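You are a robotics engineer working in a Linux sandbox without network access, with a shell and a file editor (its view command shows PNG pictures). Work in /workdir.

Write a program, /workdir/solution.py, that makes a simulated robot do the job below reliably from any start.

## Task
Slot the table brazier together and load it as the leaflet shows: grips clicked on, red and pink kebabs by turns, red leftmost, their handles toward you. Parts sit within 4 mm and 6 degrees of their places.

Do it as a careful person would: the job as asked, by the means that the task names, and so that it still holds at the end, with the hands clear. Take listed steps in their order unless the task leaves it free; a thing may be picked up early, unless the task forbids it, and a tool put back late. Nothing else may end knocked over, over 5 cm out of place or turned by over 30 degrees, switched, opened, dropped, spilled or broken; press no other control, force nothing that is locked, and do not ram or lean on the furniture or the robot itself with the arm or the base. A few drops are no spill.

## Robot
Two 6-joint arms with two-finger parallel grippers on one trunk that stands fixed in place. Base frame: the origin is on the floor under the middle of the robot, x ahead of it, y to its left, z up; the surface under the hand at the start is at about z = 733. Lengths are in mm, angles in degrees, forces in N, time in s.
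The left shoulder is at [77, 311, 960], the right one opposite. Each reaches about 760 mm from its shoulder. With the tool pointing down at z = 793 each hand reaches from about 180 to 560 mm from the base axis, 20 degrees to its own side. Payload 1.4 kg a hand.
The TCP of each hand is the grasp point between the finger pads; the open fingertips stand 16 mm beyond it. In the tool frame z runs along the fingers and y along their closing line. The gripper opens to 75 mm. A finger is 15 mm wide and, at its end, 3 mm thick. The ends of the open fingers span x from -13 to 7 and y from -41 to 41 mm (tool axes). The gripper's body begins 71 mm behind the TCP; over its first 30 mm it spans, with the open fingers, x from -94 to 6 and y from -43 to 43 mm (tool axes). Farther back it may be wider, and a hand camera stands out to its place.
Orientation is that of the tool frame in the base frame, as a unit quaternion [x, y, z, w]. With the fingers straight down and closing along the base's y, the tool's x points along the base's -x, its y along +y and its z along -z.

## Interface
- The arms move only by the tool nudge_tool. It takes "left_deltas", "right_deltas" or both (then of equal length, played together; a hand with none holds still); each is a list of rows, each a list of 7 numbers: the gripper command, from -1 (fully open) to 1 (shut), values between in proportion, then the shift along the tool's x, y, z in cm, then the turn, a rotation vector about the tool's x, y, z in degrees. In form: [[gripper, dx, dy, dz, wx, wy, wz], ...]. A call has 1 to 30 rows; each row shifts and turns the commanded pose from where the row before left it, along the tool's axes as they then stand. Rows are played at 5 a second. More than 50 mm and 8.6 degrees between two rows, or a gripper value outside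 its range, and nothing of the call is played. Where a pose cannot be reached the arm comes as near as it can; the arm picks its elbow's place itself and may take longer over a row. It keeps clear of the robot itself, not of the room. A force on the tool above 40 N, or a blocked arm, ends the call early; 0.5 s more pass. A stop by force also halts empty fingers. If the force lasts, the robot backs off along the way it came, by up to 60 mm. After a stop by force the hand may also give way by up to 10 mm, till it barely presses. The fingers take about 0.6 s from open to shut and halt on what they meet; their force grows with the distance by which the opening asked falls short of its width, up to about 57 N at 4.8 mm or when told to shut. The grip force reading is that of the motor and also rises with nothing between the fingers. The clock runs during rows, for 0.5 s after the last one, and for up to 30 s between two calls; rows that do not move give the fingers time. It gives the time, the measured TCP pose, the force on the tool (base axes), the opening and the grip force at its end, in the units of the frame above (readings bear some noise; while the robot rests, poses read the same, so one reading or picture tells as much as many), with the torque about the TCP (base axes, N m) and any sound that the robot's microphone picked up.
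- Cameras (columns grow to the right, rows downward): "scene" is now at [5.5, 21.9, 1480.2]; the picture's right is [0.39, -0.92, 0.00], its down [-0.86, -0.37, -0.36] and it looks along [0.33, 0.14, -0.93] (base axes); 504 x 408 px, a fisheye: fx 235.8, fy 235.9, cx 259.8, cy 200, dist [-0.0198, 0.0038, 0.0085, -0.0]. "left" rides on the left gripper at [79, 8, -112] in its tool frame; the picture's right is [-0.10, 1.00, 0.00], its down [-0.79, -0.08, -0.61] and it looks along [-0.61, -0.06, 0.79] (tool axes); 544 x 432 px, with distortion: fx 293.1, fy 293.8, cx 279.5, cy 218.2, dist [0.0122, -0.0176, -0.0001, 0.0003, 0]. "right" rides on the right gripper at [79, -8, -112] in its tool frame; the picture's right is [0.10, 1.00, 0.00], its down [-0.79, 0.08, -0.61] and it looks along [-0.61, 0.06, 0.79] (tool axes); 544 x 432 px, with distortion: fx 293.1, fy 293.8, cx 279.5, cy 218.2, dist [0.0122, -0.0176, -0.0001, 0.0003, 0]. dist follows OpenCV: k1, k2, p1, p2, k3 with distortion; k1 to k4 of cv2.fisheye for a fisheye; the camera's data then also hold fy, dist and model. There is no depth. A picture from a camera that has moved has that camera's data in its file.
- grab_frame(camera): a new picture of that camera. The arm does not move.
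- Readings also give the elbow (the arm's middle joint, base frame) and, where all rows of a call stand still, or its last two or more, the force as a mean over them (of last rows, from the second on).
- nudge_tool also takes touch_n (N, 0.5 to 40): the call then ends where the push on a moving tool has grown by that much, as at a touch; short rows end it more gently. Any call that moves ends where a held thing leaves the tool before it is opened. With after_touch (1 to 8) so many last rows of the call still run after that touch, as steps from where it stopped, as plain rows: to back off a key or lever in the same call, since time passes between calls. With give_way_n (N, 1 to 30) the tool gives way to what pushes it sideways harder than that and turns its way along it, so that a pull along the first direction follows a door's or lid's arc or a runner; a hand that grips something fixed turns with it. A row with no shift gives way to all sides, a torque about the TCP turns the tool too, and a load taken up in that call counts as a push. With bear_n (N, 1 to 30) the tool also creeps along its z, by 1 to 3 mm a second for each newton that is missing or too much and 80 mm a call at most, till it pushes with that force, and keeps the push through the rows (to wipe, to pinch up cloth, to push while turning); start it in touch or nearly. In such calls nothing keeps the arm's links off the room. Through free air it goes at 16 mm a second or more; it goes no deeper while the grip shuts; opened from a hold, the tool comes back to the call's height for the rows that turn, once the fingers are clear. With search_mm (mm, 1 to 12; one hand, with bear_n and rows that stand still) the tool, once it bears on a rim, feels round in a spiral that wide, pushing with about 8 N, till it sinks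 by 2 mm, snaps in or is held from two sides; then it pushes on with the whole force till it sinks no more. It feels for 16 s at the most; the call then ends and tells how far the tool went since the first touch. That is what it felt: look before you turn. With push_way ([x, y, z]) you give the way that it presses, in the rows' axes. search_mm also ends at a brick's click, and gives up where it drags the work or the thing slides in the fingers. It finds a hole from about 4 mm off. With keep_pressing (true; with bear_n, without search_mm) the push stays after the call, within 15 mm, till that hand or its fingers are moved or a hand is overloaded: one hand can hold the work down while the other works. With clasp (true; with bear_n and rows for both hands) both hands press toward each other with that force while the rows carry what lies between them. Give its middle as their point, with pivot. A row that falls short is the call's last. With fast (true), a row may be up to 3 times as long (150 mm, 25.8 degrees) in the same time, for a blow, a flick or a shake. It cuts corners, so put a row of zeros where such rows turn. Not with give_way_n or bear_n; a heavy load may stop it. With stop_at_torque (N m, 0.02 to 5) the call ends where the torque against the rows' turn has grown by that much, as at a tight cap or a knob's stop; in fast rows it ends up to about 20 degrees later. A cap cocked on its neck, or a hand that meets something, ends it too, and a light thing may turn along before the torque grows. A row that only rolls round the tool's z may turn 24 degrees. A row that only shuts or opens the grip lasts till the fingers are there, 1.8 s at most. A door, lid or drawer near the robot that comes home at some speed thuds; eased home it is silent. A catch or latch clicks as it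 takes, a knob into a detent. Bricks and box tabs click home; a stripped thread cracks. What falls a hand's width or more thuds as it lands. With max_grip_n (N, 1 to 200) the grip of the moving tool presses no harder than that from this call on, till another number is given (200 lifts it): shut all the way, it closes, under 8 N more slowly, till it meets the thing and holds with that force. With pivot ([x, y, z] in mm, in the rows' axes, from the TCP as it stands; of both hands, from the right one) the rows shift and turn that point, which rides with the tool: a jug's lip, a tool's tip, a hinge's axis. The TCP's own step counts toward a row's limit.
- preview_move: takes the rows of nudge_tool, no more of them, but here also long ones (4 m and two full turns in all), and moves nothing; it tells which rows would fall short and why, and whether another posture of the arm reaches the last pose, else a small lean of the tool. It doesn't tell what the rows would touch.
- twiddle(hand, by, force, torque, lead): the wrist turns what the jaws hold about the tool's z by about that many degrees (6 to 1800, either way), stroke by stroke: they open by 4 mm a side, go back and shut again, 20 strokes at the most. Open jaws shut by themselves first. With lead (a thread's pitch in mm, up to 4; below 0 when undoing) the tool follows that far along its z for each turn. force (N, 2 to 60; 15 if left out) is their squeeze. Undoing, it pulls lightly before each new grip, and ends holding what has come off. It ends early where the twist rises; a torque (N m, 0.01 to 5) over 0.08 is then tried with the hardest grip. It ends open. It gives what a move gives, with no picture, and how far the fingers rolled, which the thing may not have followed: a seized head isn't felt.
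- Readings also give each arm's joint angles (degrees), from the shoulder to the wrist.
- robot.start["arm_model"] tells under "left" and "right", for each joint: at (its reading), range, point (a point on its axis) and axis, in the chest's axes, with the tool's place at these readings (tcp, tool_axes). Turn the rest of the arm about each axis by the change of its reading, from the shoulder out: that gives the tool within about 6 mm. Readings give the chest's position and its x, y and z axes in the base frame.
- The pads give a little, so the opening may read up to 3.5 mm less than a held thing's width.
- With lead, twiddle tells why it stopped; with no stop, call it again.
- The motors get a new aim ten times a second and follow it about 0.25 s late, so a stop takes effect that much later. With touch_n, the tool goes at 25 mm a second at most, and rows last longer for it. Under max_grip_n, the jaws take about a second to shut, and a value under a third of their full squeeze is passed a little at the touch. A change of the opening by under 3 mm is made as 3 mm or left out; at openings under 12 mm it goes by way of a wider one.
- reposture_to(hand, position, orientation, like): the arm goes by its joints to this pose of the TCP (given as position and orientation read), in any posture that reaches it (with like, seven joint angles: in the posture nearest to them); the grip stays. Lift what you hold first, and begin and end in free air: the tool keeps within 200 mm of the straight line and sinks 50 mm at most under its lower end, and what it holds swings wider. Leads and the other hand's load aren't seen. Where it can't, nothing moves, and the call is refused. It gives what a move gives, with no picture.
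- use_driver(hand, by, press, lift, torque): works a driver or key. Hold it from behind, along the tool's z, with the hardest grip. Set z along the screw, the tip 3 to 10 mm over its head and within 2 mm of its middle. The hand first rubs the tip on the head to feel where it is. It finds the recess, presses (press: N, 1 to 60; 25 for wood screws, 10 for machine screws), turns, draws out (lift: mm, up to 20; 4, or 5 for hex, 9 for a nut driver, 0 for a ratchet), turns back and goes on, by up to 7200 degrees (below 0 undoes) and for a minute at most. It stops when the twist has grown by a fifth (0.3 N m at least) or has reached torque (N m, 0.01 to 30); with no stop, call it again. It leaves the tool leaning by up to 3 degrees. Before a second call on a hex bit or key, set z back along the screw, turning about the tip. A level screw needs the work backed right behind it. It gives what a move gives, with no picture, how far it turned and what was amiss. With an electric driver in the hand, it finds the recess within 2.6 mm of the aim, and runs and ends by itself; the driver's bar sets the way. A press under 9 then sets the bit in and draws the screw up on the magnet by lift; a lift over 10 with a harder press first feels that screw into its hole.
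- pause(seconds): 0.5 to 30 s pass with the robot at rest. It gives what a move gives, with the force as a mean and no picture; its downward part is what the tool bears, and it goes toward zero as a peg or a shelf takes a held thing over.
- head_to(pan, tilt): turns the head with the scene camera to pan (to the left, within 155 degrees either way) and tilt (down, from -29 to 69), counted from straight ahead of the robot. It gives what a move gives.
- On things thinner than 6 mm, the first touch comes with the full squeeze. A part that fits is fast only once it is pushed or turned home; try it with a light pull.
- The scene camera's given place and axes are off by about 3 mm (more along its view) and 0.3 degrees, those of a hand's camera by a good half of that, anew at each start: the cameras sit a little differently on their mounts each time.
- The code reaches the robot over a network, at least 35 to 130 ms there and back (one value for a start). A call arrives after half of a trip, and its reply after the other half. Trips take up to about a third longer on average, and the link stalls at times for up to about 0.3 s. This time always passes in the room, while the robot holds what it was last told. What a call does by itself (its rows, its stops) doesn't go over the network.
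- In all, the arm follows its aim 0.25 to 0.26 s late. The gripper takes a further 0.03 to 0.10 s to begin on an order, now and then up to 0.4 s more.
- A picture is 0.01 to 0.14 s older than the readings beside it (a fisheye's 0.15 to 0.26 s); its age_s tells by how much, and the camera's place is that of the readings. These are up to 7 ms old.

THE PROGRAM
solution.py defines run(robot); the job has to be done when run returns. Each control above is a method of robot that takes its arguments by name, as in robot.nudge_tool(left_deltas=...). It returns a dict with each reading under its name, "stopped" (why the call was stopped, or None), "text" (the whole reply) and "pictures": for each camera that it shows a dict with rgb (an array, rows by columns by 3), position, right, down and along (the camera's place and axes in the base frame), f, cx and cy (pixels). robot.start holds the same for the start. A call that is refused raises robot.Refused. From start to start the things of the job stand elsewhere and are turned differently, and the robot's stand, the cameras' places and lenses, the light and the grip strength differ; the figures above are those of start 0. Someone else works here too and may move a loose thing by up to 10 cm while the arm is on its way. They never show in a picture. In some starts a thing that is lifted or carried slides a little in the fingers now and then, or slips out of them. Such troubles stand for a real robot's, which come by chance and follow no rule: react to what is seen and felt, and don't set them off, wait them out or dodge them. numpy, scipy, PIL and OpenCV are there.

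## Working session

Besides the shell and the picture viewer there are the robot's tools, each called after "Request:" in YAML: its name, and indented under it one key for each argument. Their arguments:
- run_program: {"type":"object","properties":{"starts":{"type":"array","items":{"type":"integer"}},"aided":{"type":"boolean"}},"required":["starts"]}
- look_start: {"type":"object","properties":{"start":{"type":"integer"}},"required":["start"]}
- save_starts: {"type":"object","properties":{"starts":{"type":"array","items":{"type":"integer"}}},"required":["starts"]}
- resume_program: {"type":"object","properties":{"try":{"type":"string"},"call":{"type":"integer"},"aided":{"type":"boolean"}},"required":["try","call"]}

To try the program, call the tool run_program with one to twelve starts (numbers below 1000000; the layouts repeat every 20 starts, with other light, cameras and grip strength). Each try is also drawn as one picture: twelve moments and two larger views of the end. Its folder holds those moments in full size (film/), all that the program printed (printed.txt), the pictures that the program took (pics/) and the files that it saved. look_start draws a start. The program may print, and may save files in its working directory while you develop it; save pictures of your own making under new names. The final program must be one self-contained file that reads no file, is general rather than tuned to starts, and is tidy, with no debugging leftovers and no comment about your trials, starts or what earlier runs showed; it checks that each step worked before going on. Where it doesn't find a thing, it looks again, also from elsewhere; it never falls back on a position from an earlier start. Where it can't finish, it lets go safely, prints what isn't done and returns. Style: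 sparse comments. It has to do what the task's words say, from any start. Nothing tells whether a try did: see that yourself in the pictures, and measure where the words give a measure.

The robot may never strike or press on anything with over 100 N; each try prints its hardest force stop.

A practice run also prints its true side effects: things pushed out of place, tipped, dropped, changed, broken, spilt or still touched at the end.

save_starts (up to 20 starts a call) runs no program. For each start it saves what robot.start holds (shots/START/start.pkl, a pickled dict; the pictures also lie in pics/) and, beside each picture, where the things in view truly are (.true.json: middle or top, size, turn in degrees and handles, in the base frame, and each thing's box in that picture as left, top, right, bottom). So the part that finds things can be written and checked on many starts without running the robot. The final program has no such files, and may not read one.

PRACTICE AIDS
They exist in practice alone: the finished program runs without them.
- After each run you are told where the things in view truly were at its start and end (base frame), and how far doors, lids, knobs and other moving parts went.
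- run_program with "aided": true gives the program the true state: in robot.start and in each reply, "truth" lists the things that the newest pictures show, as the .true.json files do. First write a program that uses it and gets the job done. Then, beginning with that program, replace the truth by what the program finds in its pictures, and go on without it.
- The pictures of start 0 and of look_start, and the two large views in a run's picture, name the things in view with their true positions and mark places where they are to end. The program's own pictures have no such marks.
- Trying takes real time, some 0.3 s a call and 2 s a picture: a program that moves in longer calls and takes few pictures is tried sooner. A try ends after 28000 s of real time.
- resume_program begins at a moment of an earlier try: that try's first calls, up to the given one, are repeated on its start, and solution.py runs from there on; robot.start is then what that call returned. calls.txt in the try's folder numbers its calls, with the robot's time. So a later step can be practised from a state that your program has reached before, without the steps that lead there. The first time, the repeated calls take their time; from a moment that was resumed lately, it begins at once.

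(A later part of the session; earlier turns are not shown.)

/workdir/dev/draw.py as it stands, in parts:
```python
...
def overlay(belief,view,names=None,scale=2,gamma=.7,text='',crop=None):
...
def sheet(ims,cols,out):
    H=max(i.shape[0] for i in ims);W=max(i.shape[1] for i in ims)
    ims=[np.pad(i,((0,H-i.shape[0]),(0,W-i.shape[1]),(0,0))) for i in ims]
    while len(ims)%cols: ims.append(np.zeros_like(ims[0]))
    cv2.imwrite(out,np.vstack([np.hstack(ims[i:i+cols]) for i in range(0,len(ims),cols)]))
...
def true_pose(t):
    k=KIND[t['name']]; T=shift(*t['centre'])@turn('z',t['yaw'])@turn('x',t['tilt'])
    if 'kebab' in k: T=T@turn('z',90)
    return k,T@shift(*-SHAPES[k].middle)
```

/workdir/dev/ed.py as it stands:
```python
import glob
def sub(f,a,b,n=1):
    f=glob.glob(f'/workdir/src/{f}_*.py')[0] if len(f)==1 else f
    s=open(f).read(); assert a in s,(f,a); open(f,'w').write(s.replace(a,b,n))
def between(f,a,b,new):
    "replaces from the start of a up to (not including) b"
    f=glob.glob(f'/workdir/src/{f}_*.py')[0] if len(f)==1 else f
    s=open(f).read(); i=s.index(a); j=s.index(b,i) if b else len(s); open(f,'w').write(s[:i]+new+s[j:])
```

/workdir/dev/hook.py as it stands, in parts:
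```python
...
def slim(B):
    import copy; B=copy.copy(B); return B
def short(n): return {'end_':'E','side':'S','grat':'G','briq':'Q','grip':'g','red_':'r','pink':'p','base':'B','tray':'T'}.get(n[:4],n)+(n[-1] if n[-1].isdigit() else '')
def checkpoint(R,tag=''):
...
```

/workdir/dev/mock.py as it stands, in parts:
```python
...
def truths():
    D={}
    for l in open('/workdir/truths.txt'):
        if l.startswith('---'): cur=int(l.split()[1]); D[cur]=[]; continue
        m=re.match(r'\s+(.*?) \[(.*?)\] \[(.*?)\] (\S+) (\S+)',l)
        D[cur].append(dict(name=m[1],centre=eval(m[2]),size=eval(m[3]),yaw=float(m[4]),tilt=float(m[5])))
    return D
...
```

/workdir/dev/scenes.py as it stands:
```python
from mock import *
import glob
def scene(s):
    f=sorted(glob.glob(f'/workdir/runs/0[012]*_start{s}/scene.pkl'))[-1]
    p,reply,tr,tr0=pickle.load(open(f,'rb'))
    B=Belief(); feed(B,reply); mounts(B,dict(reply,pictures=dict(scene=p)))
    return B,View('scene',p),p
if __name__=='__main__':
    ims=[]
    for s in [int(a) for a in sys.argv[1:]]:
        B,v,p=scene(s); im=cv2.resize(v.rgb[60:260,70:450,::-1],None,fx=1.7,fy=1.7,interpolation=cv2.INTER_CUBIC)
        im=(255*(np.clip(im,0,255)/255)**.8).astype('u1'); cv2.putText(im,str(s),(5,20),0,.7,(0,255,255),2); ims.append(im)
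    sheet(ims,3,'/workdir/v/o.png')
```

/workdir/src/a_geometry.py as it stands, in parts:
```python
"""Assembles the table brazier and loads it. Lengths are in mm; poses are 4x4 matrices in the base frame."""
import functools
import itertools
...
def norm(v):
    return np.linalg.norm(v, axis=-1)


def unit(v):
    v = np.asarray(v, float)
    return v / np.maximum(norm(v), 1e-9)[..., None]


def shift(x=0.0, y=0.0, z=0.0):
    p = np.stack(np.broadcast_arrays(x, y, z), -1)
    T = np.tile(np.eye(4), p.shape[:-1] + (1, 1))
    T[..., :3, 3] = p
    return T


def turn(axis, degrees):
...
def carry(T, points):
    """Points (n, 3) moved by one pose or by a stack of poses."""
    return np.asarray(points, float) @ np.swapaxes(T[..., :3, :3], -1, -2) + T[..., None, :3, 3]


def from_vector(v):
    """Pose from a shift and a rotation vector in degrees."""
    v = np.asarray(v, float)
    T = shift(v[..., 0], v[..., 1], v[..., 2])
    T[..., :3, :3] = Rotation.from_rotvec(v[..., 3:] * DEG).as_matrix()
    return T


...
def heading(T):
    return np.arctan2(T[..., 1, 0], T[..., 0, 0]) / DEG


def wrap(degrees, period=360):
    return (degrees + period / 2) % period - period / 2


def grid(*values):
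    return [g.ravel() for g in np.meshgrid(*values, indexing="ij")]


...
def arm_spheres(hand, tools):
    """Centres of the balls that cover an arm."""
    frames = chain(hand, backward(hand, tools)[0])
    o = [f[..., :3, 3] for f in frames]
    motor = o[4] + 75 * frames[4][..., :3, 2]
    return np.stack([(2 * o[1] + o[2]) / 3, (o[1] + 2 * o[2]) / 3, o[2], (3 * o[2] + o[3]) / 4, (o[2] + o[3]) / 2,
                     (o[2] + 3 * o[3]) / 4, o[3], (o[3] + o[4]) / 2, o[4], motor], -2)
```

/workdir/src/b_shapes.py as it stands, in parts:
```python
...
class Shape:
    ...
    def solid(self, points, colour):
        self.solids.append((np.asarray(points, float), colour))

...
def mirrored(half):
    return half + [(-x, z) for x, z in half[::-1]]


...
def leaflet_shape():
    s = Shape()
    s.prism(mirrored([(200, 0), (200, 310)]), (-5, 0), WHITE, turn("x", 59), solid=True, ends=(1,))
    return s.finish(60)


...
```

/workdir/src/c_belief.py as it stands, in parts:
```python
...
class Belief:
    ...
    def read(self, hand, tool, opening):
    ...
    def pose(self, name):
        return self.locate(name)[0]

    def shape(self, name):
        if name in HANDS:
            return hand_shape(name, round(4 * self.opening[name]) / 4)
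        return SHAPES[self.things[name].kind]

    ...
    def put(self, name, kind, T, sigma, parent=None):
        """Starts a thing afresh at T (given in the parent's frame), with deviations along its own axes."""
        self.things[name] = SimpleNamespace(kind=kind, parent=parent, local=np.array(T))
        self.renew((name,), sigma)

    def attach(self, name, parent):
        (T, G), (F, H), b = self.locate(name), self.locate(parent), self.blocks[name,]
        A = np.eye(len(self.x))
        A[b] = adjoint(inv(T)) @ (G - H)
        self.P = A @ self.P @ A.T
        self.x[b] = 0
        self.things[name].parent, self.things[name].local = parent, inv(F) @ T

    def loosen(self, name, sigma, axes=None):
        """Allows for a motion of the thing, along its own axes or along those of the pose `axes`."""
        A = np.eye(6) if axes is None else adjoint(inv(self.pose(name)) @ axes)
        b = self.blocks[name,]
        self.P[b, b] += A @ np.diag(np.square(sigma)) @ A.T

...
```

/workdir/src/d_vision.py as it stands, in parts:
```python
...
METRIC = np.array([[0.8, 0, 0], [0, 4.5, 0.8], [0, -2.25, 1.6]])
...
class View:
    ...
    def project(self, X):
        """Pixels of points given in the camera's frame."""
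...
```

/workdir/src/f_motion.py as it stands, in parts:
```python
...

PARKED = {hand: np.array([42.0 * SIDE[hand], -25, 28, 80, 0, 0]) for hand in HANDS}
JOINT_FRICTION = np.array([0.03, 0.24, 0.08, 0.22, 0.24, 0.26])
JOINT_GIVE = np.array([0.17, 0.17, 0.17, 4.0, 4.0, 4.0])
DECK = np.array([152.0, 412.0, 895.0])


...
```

View /workdir/v/o.png

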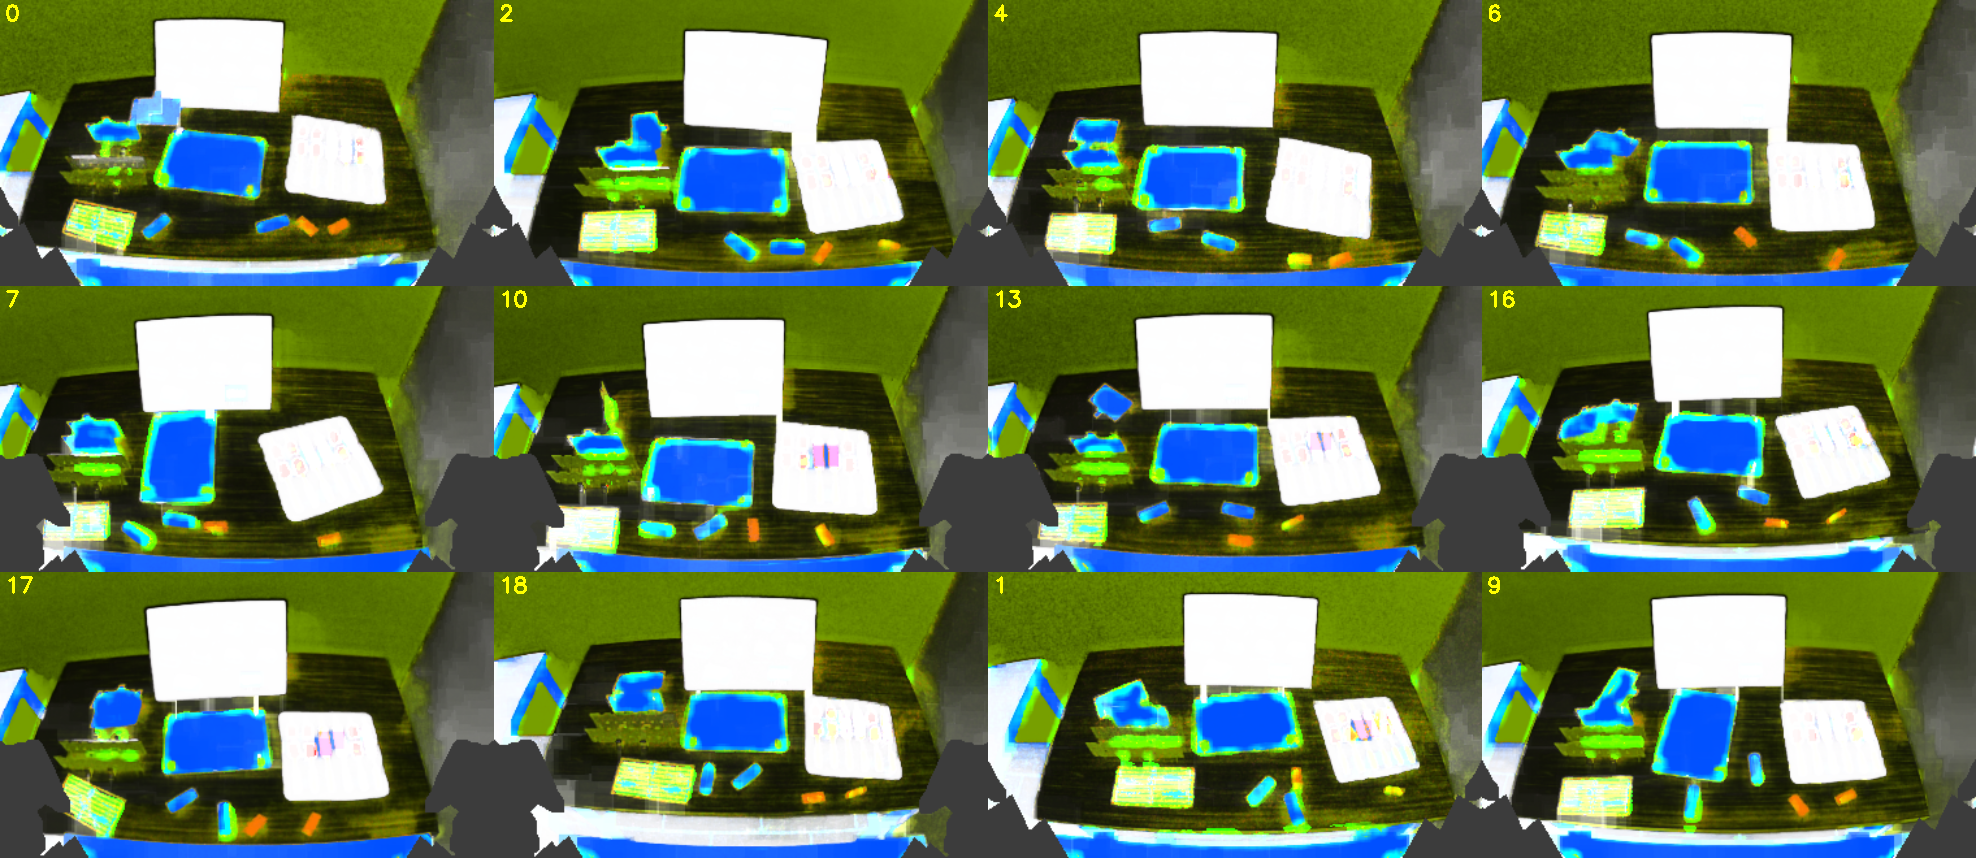

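```bash
cd /workdir; cat > src/e_search.py <<'EOF'
from d_vision import *  # DEV


# ---------------------------------------------------------------- search

BRASS, BARS = ANY, ANY + 1
PALETTE = np.vstack([COLOURS[:ANY] @ METRIC, (-0.3, -0.1, 0.08)])
TABLE_POINTS = np.column_stack(grid(np.arange(220, 780, 12.0), np.arange(-520, 600, 12.0), TABLE))
DECK = np.array([152.0, 412.0, 895.0])
GROUNDS = dict(tray=[WHITE], leaflet=[WHITE, BRASS], base=[DARK, BARS, BRASS], grate=[DARK, BARS, BRASS], rack=[BRASS])
TILTS = dict(grip=(0, 90), end_plate=(0, 99), side_plate=(90,))
RAISED = dict(red_kebab=5, pink_kebab=5, base=4, racked_sides=RACK_FLOOR)


def slab(xs, ys, zs, colour):
    return np.array(list(itertools.product(xs, ys, zs)), float), colour


OUTLINES = {kind: [solid for solid in shape.solids if solid[1] != ANY] for kind, shape in SHAPES.items()}
OUTLINES.update(grate=[slab((-114, 114), (-59, 59), (0, 4), BARS)],
                side_plate=[slab((-140, 140), (-1.5, 1.5), (0, 72), BRASS)],
                racked_sides=[slab((-140, 140), (y - 1.5, y + 1.5), (0, 72), BRASS) for y in (0, RACK_PITCH)])


def square(size):
    return np.ones((size, size), np.uint8)


def ramp(value, low, high):
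    return np.clip((value - low) / (high - low), 0, 1)


def on_table(points):
    return (np.abs(points[..., 0] - 520) < 340) & (np.abs(points[..., 1] - 40) < 640)


class Snapshot:
    """A picture sorted by colour, with the place that it was taken from."""

    def __init__(self, belief, view):
        self.view, self.pose = view, belief.pose(view.key)
        self.hidden = self.mask(belief, HANDS, 4)
        self.paint(self.hidden, np.column_stack(grid((0, DECK[0]), np.linspace(-DECK[1], DECK[1], 9), DECK[2])))
        for hand in set(HANDS) - {view.camera}:
            for ball, radius in zip(arm_spheres(hand, belief.pose(hand)), ARM_RADII):
                self.paint(self.hidden, ball + np.vstack([np.eye(3), -np.eye(3)]) * radius * 1.2)
        ground = self.lookup(np.dstack([view.features, self.hidden | self.mask(belief, belief.things)]), TABLE_POINTS, 1)
        ground = ground[ground[:, 3] == 0, :3]
        if len(ground) < 10:
            ground = view.features.reshape(-1, 3)[::50]
        wood = np.median(ground[ground[:, 2] >= np.median(ground[:, 2])], 0)
        for _ in range(4):
            wood = np.average(ground, 0, np.exp(-norm((ground - wood) / (0.4, 0.2, 0.2)) ** 2) + 1e-9)
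        features = view.features - wood
        light = features[..., 0].copy()
        features[..., 0] = np.clip(light, -0.7, 0.2)
        miss = norm((features[..., None, :] - PALETTE) / (0.2, 0.3, 0.2)) ** 2
        odds = np.exp((miss.min(-1, keepdims=True) - miss) / 2)
        like = list(np.moveaxis(odds / odds.sum(-1, keepdims=True), -1, 0))
        like[DARK] = np.maximum(like[DARK] + like[WHITE] * ramp(-light, 0.05, 0.25), ramp(-light, 0.55, 0.75))
        reach = 2 * int(view.focal[0] * 14 / (self.pose[2, 3] - TABLE)) + 1
        like[WHITE] = cv2.morphologyEx(like[WHITE], cv2.MORPH_CLOSE, square(reach + 4))
        stripes = cv2.blur(np.abs(light - cv2.blur(light, (reach // 2 | 1,) * 2)), (reach, reach))
        like.append(ramp(stripes, 0.05, 0.15) * (cv2.blur(light, (reach, reach)) < -0.3))
        self.like = np.dstack(like).astype(np.float32)

    def lookup(self, image, points, outside=0, channel=slice(None)):
        local = carry(inv(self.pose).astype(points.dtype), points)
        uv = np.clip(self.view.project(local) + 1.5, 0, self.view.size + 1).astype(int)
        return np.pad(image, ((1, 1), (1, 1), (0, 0)), constant_values=outside)[uv[..., 1], uv[..., 0], channel]

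    def paint(self, mask, points):
        local = carry(inv(self.pose), points)
        uv = self.view.project(local[local[:, 2] > 15])
        if len(uv) > 2:
            cv2.fillConvexPoly(mask, cv2.convexHull(np.clip(uv, -2000, 2000).round().astype(np.int32)), 1)

    def mask(self, belief, names, grow=1):
        mask = np.zeros(self.view.size[::-1], np.uint8)
        for name in names:
            T, s = belief.pose(name), belief.shape(name)
            for _, skin in s.hulls[:s.body if name == self.view.camera else None]:
                self.paint(mask, carry(T, skin))
        return cv2.dilate(mask, square(2 * grow + 1))

    def evidence(self, belief):
        """For each pixel and colour: 1 where it shows, -1 where it doesn't, 0 where known things leave it open."""
        out = 2 * self.like - 1
        for name, thing in belief.things.items():
            covered = self.mask(belief, [name], 2 if thing.kind in GROUNDS else 1) > 0
            out[covered] = np.maximum(out[covered], 0) * ~np.isin(range(BARS + 1), GROUNDS.get(thing.kind, range(BARS + 1)))
        out[self.hidden > 0] = 0
        return out


@functools.lru_cache
def faces(kind, count):
    """Points spread evenly over a thing's faces, with the outward area and the colour that each stands for."""
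    triangles = [(points[simplex], plane[:3], colour) for points, colour in OUTLINES[kind]
                 for convex in [ConvexHull(points)] for simplex, plane in zip(convex.simplices, convex.equations)]
    corners, normals, colours = map(np.array, zip(*triangles))
    areas = np.cumsum(norm(np.cross(corners[:, 1] - corners[:, 0], corners[:, 2] - corners[:, 0])) / 2)
    k = np.searchsorted(areas, (np.arange(count) + 0.5) / count * areas[-1])
    shares = np.diff(np.sort(np.outer(np.arange(count), (0.7549, 0.5698)) % 1), prepend=0, append=1)
    return np.einsum("ni,nij->nj", shares, corners[k]), normals[k] * areas[-1] / count, colours[k]


def coverage(shots, kind, poses, count):
    """Area of the thing that lies on its colours less the area that does not, and the whole area, over all views."""
    points, areas, colours = faces(kind, count)
    X = carry(poses.astype(np.float32), points).astype(np.float32)
    score = whole = 0
    for shot, evidence in shots:
        facing = np.maximum(unit(carry(inv(poses), shot.pose[None, :3, 3])[:, 0] - points.mean(0)) @ areas.T, 0)
        score, whole = score + (facing * shot.lookup(evidence, X, channel=colours)).sum(1), whole + facing.sum(1)
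    return score, whole


def propose(belief, snapshots, kind, rng, free=False, count=3000):
    """Poses in which a thing of this kind best explains the pictures, each with the share of it that shows.
    It rests on the table or, if free, may lean on something."""
    shots = [(shot, shot.evidence(belief)) for shot in snapshots]
    corners = np.vstack([points for points, _ in OUTLINES[kind]])
    middle, floor = (corners.min(0) + corners.max(0)) / 2, TABLE + RAISED.get(kind, 0)
    tilts = rng.choice(TILTS.get(kind, [0]), count) + free * rng.normal(0, 25, count) * rng.integers(2, size=count)
    poses = turn("z", rng.uniform(0, 360, count)) @ turn("x", tilts) @ shift(*-middle)
    spots = np.column_stack(grid(np.arange(180, 860, 5.0), np.arange(-600, 680, 5.0), floor + middle[2]))
    colour = OUTLINES[kind][-1][1]
    odds = np.maximum(sum(shot.lookup(evidence, spots, channel=colour) for shot, evidence in shots), 0) ** 2 + 1e-6
    poses = shift(*spots[rng.choice(len(spots), count, p=odds.astype(float) / odds.astype(float).sum())].T) @ poses
    radius, freedom = norm(corners - middle).max(), np.array([1, 1, free, free, free, 1])
    box = np.array(list(itertools.product(*zip(corners.min(0), corners.max(0)))))
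    for scale in (20, 14, 10, 7, 5, 3.5, 2.5, 1.5, 1):
        low = carry(poses, corners)[..., 2].min(1) - floor
        poses = shift(z=(np.clip(low, 0, 25) * free if scale < 20 else 0) - low) @ poses
        score, whole = coverage(shots, kind, poses, 120 if scale > 7 else 400)
        order = np.argsort(-score * on_table(carry(poses, [middle])[:, 0]))
        marks, best = carry(poses, box), []
        while len(order) and len(best) < (30 if scale > 7 else 10):
            best.append(order[0])
            order = order[norm(marks[order] - marks[order[0]]).max(1) > 20]
        if scale == 1:
            return [(poses[k], score[k] / whole[k]) for k in best if score[k] > 0.8 * score[best[0]]]
        seeds = poses[np.repeat(best, 12 + 150 // np.arange(2, len(best) + 2))]
        steps = rng.normal(size=(len(seeds), 6)) * freedom * np.repeat((scale, 1.3 * scale / radius / DEG), 3)
        pivots = shift(*carry(seeds, [middle])[:, 0].T)
        poses = np.vstack([poses[best], pivots @ from_vector(steps * rng.uniform(0.2, 1, (len(seeds), 1))) @ inv(pivots) @ seeds])


def enter(belief, name, kind, T, far=5.0, leaning=False):
    """Puts a thing into the belief at a pose that is good to about `far`."""
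    belief.put(name, kind, T, [0.01] * 6)
    angle = far / SHAPES[kind].radius / DEG
    sigma = [far, far, far, angle, angle, angle] if leaning else [far, far, 0.5, 0.3, 0.3, angle]
    belief.loosen(name, sigma, shift(*carry(T, [SHAPES[kind].middle])[0]))
EOF
python3 - <<'EOF'
import sys; sys.path.insert(0,'dev')
from ed import *
sub('f',"DECK = np.array([152.0, 412.0, 895.0])\n","")
sub('f',"PARKED = {hand: np.array([42.0 * SIDE[hand], -25, 28, 80, 0, 0]) for hand in HANDS}",'PARKED = dict(left=np.array([56.0, -25, 28, 80, 0, 0]), right=np.array([-42.0, -25, 28, 80, 0, 0]))')
EOF
cat > dev/t13.py <<'EOF'
from scenes import *
from e_search import *
D=truths(); ims=[]
def err(B,n,tr):
    k=B.things[n].kind; T=B.pose(n); c=carry(T,[SHAPES[k].middle])[0]
    ts=[true_pose(t)[1] for t in tr if KIND[t['name']]==k]
    if not ts: return ''
    W=min(ts,key=lambda W:norm(carry(W,[SHAPES[k].middle])[0]-c))
    return f"{norm(carry(W,[SHAPES[k].middle])[0]-c):.0f}/{abs(wrap(heading(T)-heading(W),180)):.0f}"+(f"/{np.arccos(np.clip(T[:3,2]@W[:3,2],-1,1))/DEG:.0f}" if k in('grip','end_plate') else '')
if __name__=='__main__':
  for s in [int(a) for a in sys.argv[1:]]:
    B,v,p=scene(s); S=Snapshot(B,v); rng=np.random.default_rng(0); out=[]; t=time.time()
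    for kind,n in (('leaflet',1),('tray',1),('base',1),('grate',1),('racked_sides',1),('red_kebab',3),('pink_kebab',3),('end_plate',2),('briquette',2),('grip',2)):
        for i in range(n):
            T,fill=propose(B,[S],kind,rng)[0]
            if kind=='racked_sides':
                if heading(T)>0: T=T@shift(0,RACK_PITCH)@turn('z',180)
                for j in (0,1): enter(B,f'side_plate{j}','side_plate',T@shift(0,j*RACK_PITCH))
                out.append(f'S:{fill*100:.0f},'+err(B,'side_plate0',D[s])); continue
            enter(B,kind+str(i),kind,T); out.append(f'{short(kind)[:1]}:{fill*100:.0f},'+err(B,kind+str(i),D[s]))
    print(s,' '.join(out),f'{time.time()-t:.0f}s',flush=True)
    ims.append(overlay(B,v,scale=1.7,crop=(70,70,450,290),text=str(s)))
  sheet(ims,3,'/workdir/v/o.png')
EOF
cd dev; python3 t13.py $(seq 0 19)
```

```text
0 l:93, T:88, B:89,7/1 G:69,8/2 S:50,1015/66 r:55,6/1 r:54,6/3 r:50,3/1 p:80,6/0 p:79,7/1 p:77,11/1 E:92,19/15/158 E:81,8/2/0 Q:65,2/1 Q:58,225/44 g:66,4/2/178 g:62,5/2/2 4s
1 l:96, T:72, B:94,6/1 G:100,6/3 S:65,372/70 r:63,6/1 r:61,3/2 r:53,4/1 p:74,4/1 p:71,5/0 p:71,2/1 E:90,4/0/1 E:66,13/2/0 Q:87,4/2 Q:89,445/67 g:59,4/1/179 g:46,410/87/87 4s
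2 l:97, T:90, B:94,11/1 G:97,6/1 S:55,983/33 r:67,5/1 r:60,3/1 r:62,9/2 p:79,4/0 p:79,9/1 p:73,8/1 E:86,80/39/99 E:36,229/68/99 Q:87,6/2 Q:87,4/0 g:78,6/0/0 g:58,3/1/0 4s
3 l:97, T:88, B:91,9/2 G:77,6/3 S:47,1006/64 r:58,3/2 r:56,4/2 r:55,5/1 p:75,5/1 p:76,8/1 p:71,9/1 E:91,11/3/0 E:64,4/7/7 Q:83,456/1 Q:71,3/4 g:65,4/2/178 g:62,4/1/179 3s
4 l:95, T:88, B:90,8/2 G:85,4/4 S:53,988/35 r:57,5/0 r:59,7/0 r:56,4/3 p:78,5/1 p:78,6/1 p:74,8/0 E:78,53/73/72 E:33,294/1/95 Q:75,3/2 Q:74,491/60 g:56,3/4/4 g:53,3/1/1 3s
5 l:96, T:75, B:94,8/3 G:93,11/3 S:53,467/51 r:65,6/1 r:66,9/0 r:61,8/1 p:68,4/1 p:66,3/1 p:65,5/1 E:83,49/58/58 E:56,358/78/0 Q:83,455/62 Q:83,3/1 g:67,4/1/179 g:66,4/2/178 4s
6 l:96, T:90, B:87,9/2 G:73,7/0 S:58,1009/40 r:56,1/2 r:54,5/3 r:53,4/2 p:73,6/1 p:70,8/0 p:67,4/1 E:91,67/41/133 E:35,255/6/104 Q:78,4/2 Q:73,4/1 g:58,3/5/5 g:38,4/10/170 4s
7 l:96, T:91, B:96,12/1 G:58,12/4 S:46,999/36 r:62,4/2 r:58,7/2 r:59,6/3 p:75,3/0 p:74,4/0 p:74,1/1 E:92,66/9/99 E:36,281/1/0 Q:90,3/1 Q:86,5/1 g:62,5/2/178 g:60,3/4/4 4s
8 l:97, T:75, B:96,7/2 G:95,6/1 S:54,473/52 r:66,5/1 r:64,5/0 r:56,6/1 p:73,5/1 p:76,8/1 p:62,7/1 E:91,30/25/25 E:34,242/39/98 Q:87,265/2 Q:70,6/1 g:79,1/2/178 g:76,2/0/0 4s
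9 l:96, T:89, B:92,9/0 G:91,6/3 S:48,1012/69 r:63,1/0 r:59,6/1 r:59,5/0 p:78,8/0 p:73,1/1 p:73,2/1 E:94,74/13/13 E:35,244/78/99 Q:79,2/2 Q:81,533/84 g:78,3/0/180 g:65,3/1/179 4s
10 l:97, T:83, B:92,7/1 G:80,6/3 S:45,988/38 r:61,5/1 r:60,7/0 r:59,7/0 p:76,5/0 p:71,4/0 p:72,5/0 E:94,11/2/0 E:36,241/52/0 Q:85,5/2 Q:81,4/0 g:70,2/1/1 g:63,4/3/177 4s
11 l:97, T:85, B:93,8/1 G:82,9/7 S:40,1013/62 r:60,7/0 r:61,11/0 r:57,7/0 p:74,10/0 p:72,6/0 p:63,13/1 E:91,14/2/0 E:76,5/0/162 Q:84,402/17 Q:83,7/1 g:55,7/0/180 g:52,8/5/0 4s
12 l:97, T:83, B:94,7/1 G:98,1/1 S:57,984/35 r:68,3/1 r:65,9/0 r:66,4/1 p:77,3/1 p:75,3/1 p:76,6/0 E:85,7/0/0 E:92,15/1/0 Q:86,4/1 Q:81,438/56 g:68,4/0/180 g:65,3/1/179 4s
13 l:97, T:83, B:89,16/1 G:57,11/1 S:41,987/37 r:59,4/1 r:57,7/0 r:55,11/1 p:74,9/1 p:76,10/0 p:66,10/1 E:73,10/1/1 E:67,26/1/0 Q:80,416/40 Q:66,7/2 g:77,10/2/178 g:40,12/0/0 4s
14 l:98, T:92, B:94,6/1 G:81,2/4 S:44,1021/65 r:61,7/2 r:60,3/1 r:56,3/1 p:73,4/0 p:73,2/1 p:72,5/0 E:95,66/3/99 E:35,283/10/0 Q:74,2/0 Q:67,1/1 g:73,2/0/180 g:65,3/1/0 4s
15 l:95, T:74, B:92,11/1 G:84,4/2 S:43,992/65 r:61,8/1 r:60,12/1 r:59,10/1 p:76,8/1 p:67,14/1 p:66,15/0 E:90,47/37/36 E:33,262/24/99 Q:75,8/1 Q:74,356/4 g:72,9/0/180 g:64,9/2/0 4s
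16 l:97, T:80, B:95,7/0 G:93,5/3 S:43,1006/60 r:65,7/0 r:66,5/1 r:61,9/1 p:74,11/1 p:74,11/1 p:66,12/0 E:87,69/28/93 E:35,264/1/102 Q:86,1/1 Q:76,4/1 g:64,4/0/0 g:56,4/0/0 4s
17 l:98, T:83, B:92,8/1 G:75,3/1 S:37,998/39 r:57,5/0 r:57,7/0 r:49,3/0 p:73,8/1 p:71,3/0 p:62,8/0 E:92,38/8/169 E:34,240/4/89 Q:75,1/3 Q:69,4/4 g:74,3/5/5 g:75,4/1/179 4s
18 l:96, T:79, B:94,8/2 G:82,9/3 S:57,340/74 r:56,3/1 r:58,4/1 r:54,4/2 p:64,3/0 p:58,3/0 p:55,8/3 E:88,39/49/51 E:84,791/5/0 Q:90,324/73 Q:88,473/80 g:72,3/4/176 g:55,2/0/0 4s
19 l:97, T:78, B:94,6/1 G:82,3/1 S:45,1010/57 r:62,3/1 r:60,5/3 r:58,7/2 p:75,4/1 p:72,8/1 p:73,5/1 E:86,6/1/1 E:88,12/0/0 Q:82,417/6 Q:79,1/1 g:53,3/7/7 g:38,641/66/114 4s
```

```bash
cd /workdir; python3 - <<'EOF'
import sys; sys.path.insert(0,'dev')
from ed import *
between('e','def coverage','def propose','''def coverage(shots, kind, poses, count, size=1.0):
    """Area of the thing that lies on its colours less the area that does not, and the whole area, over all views."""
    points, areas, colours = faces(kind, count)
    middle = points.mean(0)
    X = carry(poses, middle + size * (points - middle)).astype(np.float32)
    score = whole = 0
    for shot, evidence in shots:
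        facing = np.maximum(unit(carry(inv(poses), shot.pose[None, :3, 3])[:, 0] - middle) @ areas.T, 0) * size ** 2
        score, whole = score + (facing * shot.lookup(evidence, X, channel=colours)).sum(1), whole + facing.sum(1)
    return score, whole


''')
sub('e',"""        order = np.argsort(-score * on""","""        fill = score / whole
        if kind in ("briquette", "grip", "racked_sides"):
            score = score - np.maximum(coverage(shots, kind, poses, 120, 1.8)[0] - score + 0.5 * whole, 0)
        order = np.argsort(-score * on""")
sub('e',"[(poses[k], score[k] / whole[k]) for k in best if score[k] > 0.8 * score[best[0]]]","[(poses[k], fill[k]) for k in best if score[k] > 0.6 * score[best[0]] and fill[k] > 0.1]")
open('src/e_search.py','a').write('''

def lay(belief, name, kind, T):
    """Enters a thing found on the table, or the rack with its two side plates. Returns the names to check."""
    if kind != "racked_sides":
        enter(belief, name, kind, T)
        return [name]
    if heading(T) > 0:
        T = T @ shift(0, RACK_PITCH) @ turn("z", 180)
    enter(belief, "rack", "rack", shift(z=-RACK_FLOOR) @ T, 8)
    names = ["side_plate1", "side_plate2"]
    for k, name in enumerate(names):
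        belief.put(name, "side_plate", shift(0, k * RACK_PITCH, RACK_FLOOR), [3, 0.7, 0.5, 1, 0.2, 0.4], "rack")
        belief.attach(name, None)
    return names


def spot(belief, shot, name, kind, rng):
    """Finds a thing that rests on the table in the newest picture and enters it. Returns whether it did."""
    trials = []
    for T, fill in propose(belief, [shot], kind, rng)[:4]:
        trial = copy.deepcopy(belief)
        found = fit(trial, shot.view, lay(trial, name, kind, T), 0.45)
        if fill + found.quality > 0.85:
            trials.append((fill + found.quality, trial))
        print('   ',kind,round(fill,2),round(found.quality,2),T[:3,3]) if VERB else 0  # DEV
        if fill + found.quality > 1.3:
            break
    if trials:
        vars(belief).update(vars(max(trials, key=lambda trial: trial[0])[1]))
    return bool(trials)
VERB=0  # DEV
''')
sub('a',"import functools","import copy\nimport functools")
s=open('dev/t13.py').read()
i=s.index("    for kind,n in")
s=s[:i]+'''    for kind,n in (('leaflet',1),('tray',1),('base',1),('grate',1),('racked_sides',1),('red_kebab',3),('pink_kebab',3),('briquette',2),('grip',2)):
        for i in range(n):
            name=kind+str(i); ok=spot(B,S,name,kind,rng)
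            if kind=='racked_sides': name='side_plate1'
            out.append(f'{short(kind)[:1]}:'+(err(B,name,D[s]) if ok else 'MISS'))
    print(s,' '.join(out),f'{time.time()-t:.0f}s',flush=True)
    ims.append(overlay(B,v,scale=1.7,crop=(70,70,450,290),text=str(s)))
  sheet(ims,3,'/workdir/v/o.png')
'''
s=s.replace("for s in [int(a) for a in sys.argv[1:]]","import e_search; e_search.VERB='-v' in sys.argv\n  for s in [int(a) for a in sys.argv[1:] if a!='-v']")
open('dev/t13.py','w').write(s)
EOF
cd dev; python3 t13.py $(seq 0 19)
```

```text
0 l: T: B:5/1 G:2/0 r:MISS r:4/0 r:5/1 r:3/0 p:6/0 p:5/0 p:9/0 Q:428/31 Q:397/55 g:4/1/1 g:5/0/0 5s
1 l: T: B:5/1 G:6/1 r:374/76 r:3/0 r:2/0 r:2/0 p:3/1 p:2/0 p:2/0 Q:602/23 Q:398/35 g:3/0/0 g:2/1/0 5s
2 l: T: B:6/0 G:5/0 r:MISS r:6/0 r:5/0 r:6/0 p:5/0 p:6/0 p:7/0 Q:490/45 Q:491/89 g:4/0/0 g:5/0/0 5s
3 l: T: B:6/1 G:4/1 r:7/0 r:6/0 r:7/0 r:6/0 p:7/0 p:7/0 p:6/0 Q:534/25 Q:472/25 g:4/1/179 g:4/1/179 5s
4 l: T: B:7/0 G:3/1 r:MISS r:3/0 r:3/0 r:4/0 p:4/0 p:4/0 p:4/0 Q:298/4 Q:394/10 g:4/1/1 g:3/1/1 5s
5 l: T: B:8/0 G:7/0 r:345/80 r:8/0 r:8/0 r:7/0 p:7/1 p:6/1 p:6/0 Q:346/21 Q:284/38 g:5/4/176 g:5/1/179 5s
6 l: T: B:7/0 G:4/0 r:4/0 r:2/0 r:5/0 r:2/0 p:4/0 p:5/0 p:3/0 Q:326/40 Q:372/9 g:3/5/5 g:3/2/178 5s
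7 l: T: B:6/0 G:3/0 r:MISS r:4/0 r:5/0 r:4/1 p:4/0 p:5/0 p:3/0 Q:335/80 Q:3/0 g:4/0/180 g:3/1/1 5s
8 l: T: B:5/1 G:6/0 r:MISS r:4/0 r:5/0 r:6/0 p:6/0 p:7/0 p:6/0 Q:270/1 Q:431/9 g:1/0/180 g:2/1/1 5s
9 l: T: B:5/0 G:2/0 r:2/0 r:3/0 r:5/0 r:5/0 p:6/0 p:5/0 p:4/0 Q:484/86 Q:2/0 g:4/1/179 g:4/1/179 5s
10 l: T: B:5/0 G:3/0 r:MISS r:3/0 r:4/0 r:4/0 p:2/0 p:4/0 p:3/0 Q:407/17 Q:330/34 g:2/1/179 g:3/1/179 4s
11 l: T: B:7/0 G:6/1 r:MISS r:9/1 r:9/0 r:8/0 p:10/1 p:8/0 p:11/1 Q:409/44 Q:360/10 g:7/1/179 g:6/1/0 4s
12 l: T: B:7/0 G:5/0 r:MISS r:4/0 r:5/1 r:6/1 p:4/1 p:6/1 p:5/1 Q:469/19 Q:435/16 g:3/1/179 g:4/0/180 4s
13 l: T: B:10/1 G:9/0 r:MISS r:7/1 r:9/0 r:9/0 p:10/0 p:8/0 p:9/0 Q:461/20 Q:297/11 g:8/1/179 g:9/1/0 5s
14 l: T: B:3/1 G:1/1 r:3/0 r:4/0 r:3/0 r:3/0 p:4/0 p:4/0 p:4/0 Q:484/9 Q:393/61 g:2/0/180 g:3/1/0 4s
15 l: T: B:11/1 G:7/0 r:9/0 r:9/0 r:10/0 r:10/0 p:9/1 p:12/0 p:12/0 Q:510/12 Q:435/27 g:8/3/177 g:8/1/0 5s
16 l: T: B:5/0 G:1/1 r:3/0 r:10/0 r:6/0 r:7/0 p:10/0 p:9/0 p:9/0 Q:3/0 Q:461/54 g:5/1/0 g:7/2/0 5s
17 l: T: B:4/0 G:3/0 r:3/0 r:4/1 r:4/1 r:2/1 p:6/1 p:6/1 p:6/1 Q:366/59 Q:388/33 g:3/3/3 g:3/1/179 5s
18 l: T: B:4/0 G:1/0 r:337/73 r:4/0 r:4/0 r:4/0 p:3/0 p:4/0 p:5/0 Q:444/87 Q:334/81 g:3/1/179 g:3/0/0 4s
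19 l: T: B:4/0 G:2/1 r:1/0 r:6/0 r:7/1 r:6/0 p:5/0 p:5/0 p:6/0 Q:526/72 Q:506/74 g:3/1/1 g:5/3/0 4s
```

```bash
cd /workdir/dev; python3 t13.py -v 0 2 1 | grep -v kebab
```

```text
    leaflet 0.93 0.53 [733.2  93.1 735.6]
    tray 0.88 0.96 [ 539.  -278.5  733. ]
    base 0.89 0.99 [521.7 106.2 733. ]
    grate 0.69 0.75 [305.7 430.6 733. ]
    racked_sides 0.34 0.28 [ 731.4 -594.4  739. ]
    racked_sides 0.23 0.23 [ 761.9 -610.7  739. ]
    racked_sides 0.22 0.25 [ 766.9 -593.5  739. ]
    racked_sides 0.26 0.31 [ 711.9 -600.4  739. ]
    briquette 0.99 0.23 [640.  486.1 748.6]
    briquette 0.96 0.29 [652.  499.7 748.6]
    briquette 0.92 0.23 [649.8 493.8 748.6]
    briquette 0.98 0.16 [638.8 478.7 748.6]
    briquette 0.98 0.54 [694.9 348.8 748.6]
    grip 0.66 0.97 [ 308.3 -148.5  739.1]
    grip 0.62 0.95 [ 302.7 -253.7  739.1]
0 l: T: B:5/1 G:2/0 r:MISS r:4/0 r:5/1 r:3/0 p:6/0 p:5/0 p:9/0 Q:428/31 Q:397/55 g:4/1/1 g:5/0/0 5s
    leaflet 0.97 0.74 [641.7 -44.3 735.6]
    tray 0.9 0.97 [ 452.8 -317.6  733. ]
    base 0.94 0.99 [463.5  25.8 733. ]
    grate 0.96 0.9 [294.8 342.8 733. ]
    racked_sides 0.54 0.19 [604.7 652.1 739. ]
    racked_sides 0.48 0.15 [597.9 653.8 739. ]
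    racked_sides 0.47 0.19 [577.5 653.9 739. ]
    racked_sides 0.5 0.2 [586.  652.9 739. ]
    briquette 0.98 0.2 [631.6 306.6 748.6]
    briquette 0.98 0.2 [634.4 308.9 748.6]
    briquette 0.97 0.19 [663.3 318.6 748.6]
    briquette 0.97 0.15 [661.5 320.3 748.6]
    briquette 0.99 0.32 [544.3 395.2 748.6]
    grip 0.78 1.0 [ 249.6 -201.9  739.1]
    grip 0.57 0.97 [ 246.3 -405.8  732.6]
2 l: T: B:6/0 G:5/0 r:MISS r:6/0 r:5/0 r:6/0 p:5/0 p:6/0 p:7/0 Q:490/45 Q:491/89 g:4/0/0 g:5/0/0 5s
    leaflet 0.96 0.59 [710.4 -41.9 735.6]
    tray 0.73 0.97 [ 519.4 -418.   733. ]
    base 0.94 1.0 [563.7 -28.9 733. ]
    grate 1.0 0.87 [351.7 227.1 733. ]
    racked_sides 0.67 0.42 [615.4 638.2 739. ]
    racked_sides 0.66 0.44 [622.4 693.  739. ]
    racked_sides 0.64 0.41 [641.6 689.5 739. ]
    racked_sides 0.67 0.43 [623.7 630.7 739. ]
    briquette 0.97 0.52 [656.7 432.9 748.6]
    briquette 1.0 0.47 [572.3 253.7 748.6]
    grip 0.59 0.97 [ 375.3 -157.3  739.1]
    grip 0.3 0.71 [313.8 307.  739.1]
    grip 0.37 0.91 [ 321.4 -461.   732.6]
    grip 0.29 0.0 [318.  310.7 739.1]
    grip 0.28 0.34 [329.5 334.2 739.1]
1 l: T: B:5/1 G:6/1 r:374/76 r:3/0 r:2/0 r:2/0 p:3/1 p:2/0 p:2/0 Q:602/23 Q:398/35 g:3/0/0 g:2/1/0 4s
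```

View /workdir/v/o.png

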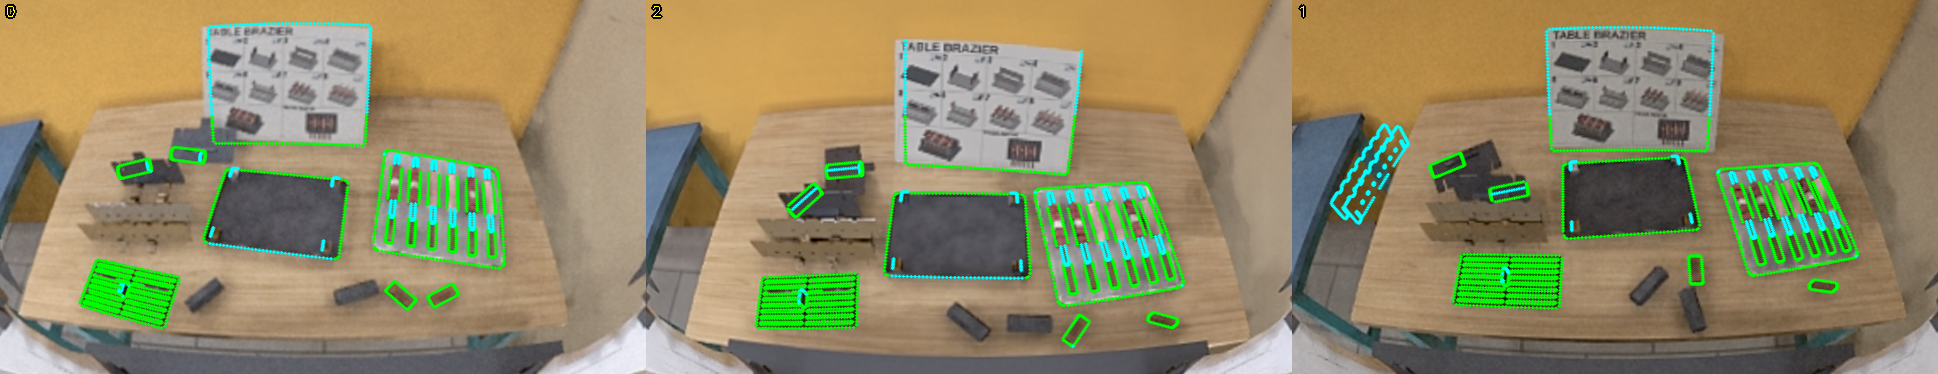

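```bash
cd /workdir; python3 - <<'EOF'
import sys; sys.path.insert(0,'dev')
from ed import *
sub('e',"score = score - np.maximum(coverage(shots, kind, poses, 120, 1.8)[0] - score + 0.5 * whole, 0)","score = 1.45 * score - 0.45 * coverage(shots, kind, poses, 120, 1.8)[0]")
sub('e',"(np.abs(points[..., 0] - 520) < 340) & (np.abs(points[..., 1] - 40) < 640)","(np.abs(points[..., 0] - 500) < 320) & (np.abs(points[..., 1] - 20) < 570)")
sub('e',"np.arange(180, 860, 5.0), np.arange(-600, 680, 5.0)","np.arange(180, 820, 5.0), np.arange(-550, 590, 5.0)")
sub('e',"(-0.3, -0.1, 0.08)","(-0.25, -0.1, 0.03)")
sub('b',"mirrored([(200, 0), (200, 310)])","mirrored([(210, 0), (210, 306)])")
EOF
cd dev; python3 t13.py -v $(seq 0 19) | grep -v "kebab\|grip\|base\|tray\|grate\|briq" | awk '/leaflet/{printf "%s ",$3;next} /racked/{printf "[%s %s] ",$2,$3;next} {print}'
```

```text
0.86 0 l: T: B:4/1 G:1/0 r:MISS r:3/0 r:4/1 r:3/0 p:6/0 p:3/0 p:9/0 Q:2/1 Q:421/19 g:4/0/180 g:5/2/2 4s
1.0 [0.18 0.36] [0.12 0.29] [0.19 0.36] 1 l: T: B:4/1 G:6/1 r:MISS r:3/0 r:2/1 r:3/0 p:2/0 p:3/0 p:3/0 Q:4/0 Q:3/1 g:3/2/178 g:5/2/0 4s
0.99 [0.17 0.28] [0.33 0.68] [0.29 0.68] [0.35 0.69] 2 l: T: B:7/0 G:7/0 r:7/0 r:6/0 r:5/0 r:7/0 p:7/0 p:6/0 p:7/0 Q:5/0 Q:5/0 g:5/2/0 g:6/1/179 4s
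1.0 [0.45 0.72] [0.46 0.72] [0.39 0.73] [0.32 0.35] 3 l: T: B:7/1 G:3/1 r:5/0 r:8/0 r:5/0 r:6/0 p:7/0 p:7/0 p:7/0 Q:3/1 Q:4/0 g:5/0/180 g:4/1/1 4s
0.98 [0.25 0.66] [0.21 0.58] [0.21 0.59] [0.24 0.66] 4 l: T: B:4/0 G:2/1 r:2/0 r:2/0 r:3/0 r:3/0 p:3/0 p:3/0 p:4/0 Q:3/0 Q:3/0 g:3/1/1 g:3/0/0 4s
0.99 [0.11 0.47] [0.38 0.76] [0.37 0.77] 5 l: T: B:7/0 G:6/0 r:7/0 r:7/0 r:8/0 r:6/0 p:7/1 p:5/1 p:6/0 Q:5/0 Q:5/0 g:5/0/180 g:4/3/3 4s
1.0 [0.34 0.66] [0.36 0.65] [0.21 0.39] [0.21 0.42] 6 l: T: B:5/0 G:2/0 r:1/0 r:2/0 r:1/0 r:2/0 p:1/0 p:5/0 p:2/0 Q:3/1 Q:3/1 g:3/1/1 g:2/4/4 4s
1.0 [0.2 0.1] [0.15 0.06] [0.12 0.05] [0.2 0.08] 7 l: T: B:7/1 G:5/0 r:MISS r:5/1 r:5/1 r:3/1 p:4/0 p:5/0 p:2/0 Q:4/1 Q:4/0 g:4/0/180 g:3/1/179 4s
0.79 [0.51 0.66] [0.14 0.26] [0.16 0.29] [0.37 0.28] 8 l: T: B:5/1 G:5/0 r:6/0 r:5/0 r:6/0 r:7/0 p:6/0 p:7/0 p:7/0 Q:3/0 Q:4/1 g:2/1/1 g:2/1/1 4s
0.84 [0.22 0.26] [0.26 0.66] [0.34 0.66] [0.36 0.67] 9 l: T: B:4/0 G:3/0 r:3/0 r:3/0 r:5/0 r:4/0 p:6/0 p:4/0 p:3/0 Q:2/0 Q:2/1 g:3/0/180 g:3/0/0 4s
1.0 [0.22 0.37] [0.3 0.51] [0.28 0.66] [0.31 0.67] 10 l: T: B:5/0 G:2/0 r:5/0 r:5/0 r:5/0 r:5/0 p:3/0 p:4/0 p:4/0 Q:4/1 Q:4/1 g:4/1/179 g:4/1/1 4s
0.92 [0.15 0.7] [0.17 0.41] [0.12 0.47] [0.16 0.66] 11 l: T: B:6/0 G:6/0 r:MISS r:7/0 r:8/1 r:7/0 p:10/1 p:8/0 p:11/1 Q:6/0 Q:6/0 g:7/1/1 g:6/1/0 4s
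1.0 [0.31 0.73] [0.3 0.73] [0.25 0.74] [0.25 0.55] 12 l: T: B:6/0 G:3/0 r:3/0 r:6/0 r:6/1 r:6/1 p:6/1 p:7/1 p:5/1 Q:3/0 Q:4/1 g:4/2/2 g:3/0/0 4s
1.0 [0.26 0.65] [0.26 0.64] [0.23 0.65] [0.21 0.66] 13 l: T: B:12/1 G:11/0 r:10/0 r:9/1 r:10/0 r:9/0 p:10/1 p:8/0 p:9/0 Q:8/1 Q:8/1 g:9/1/179 g:9/2/0 4s
0.76 [0.4 0.74] [0.35 0.56] [0.31 0.75] [0.29 0.55] 14 l: T: B:3/1 G:1/0 r:2/0 r:5/0 r:4/0 r:3/1 p:3/0 p:3/0 p:3/0 Q:2/1 Q:2/1 g:1/1/179 g:3/1/0 4s
0.86 [0.31 0.57] [0.28 0.58] [0.18 0.59] [0.22 0.25] 15 l: T: B:10/1 G:6/0 r:5/0 r:7/0 r:9/0 r:8/0 p:9/1 p:11/0 p:11/0 Q:8/1 Q:7/1 g:7/3/3 g:8/1/0 4s
0.95 [0.22 0.31] [0.21 0.33] [0.24 0.31] [0.17 0.36] 16 l: T: B:5/0 G:1/1 r:MISS r:7/0 r:6/0 r:7/0 p:9/0 p:7/0 p:8/0 Q:3/1 Q:4/1 g:4/1/0 g:6/2/0 4s
0.99 [0.11 0.31] [0.11 0.35] [0.12 0.33] [0.13 0.37] 17 l: T: B:5/0 G:2/0 r:MISS r:4/1 r:5/1 r:3/1 p:6/1 p:6/1 p:6/1 Q:2/1 Q:3/0 g:4/1/1 g:4/3/3 4s
1.0 [0.18 0.58] [0.18 0.58] [0.13 0.59] [0.16 0.46] 18 l: T: B:4/0 G:1/0 r:MISS r:3/0 r:4/0 r:4/0 p:3/0 p:5/0 p:5/0 Q:3/1 Q:2/0 g:4/1/179 g:3/1/0 4s
0.95 [0.4 0.75] [0.39 0.73] [0.32 0.72] [0.3 0.74] 19 l: T: B:4/0 G:1/1 r:2/0 r:5/0 r:5/1 r:5/0 p:4/0 p:4/0 p:5/0 Q:1/0 Q:2/1 g:2/1/1 g:10/9/90 4s
```

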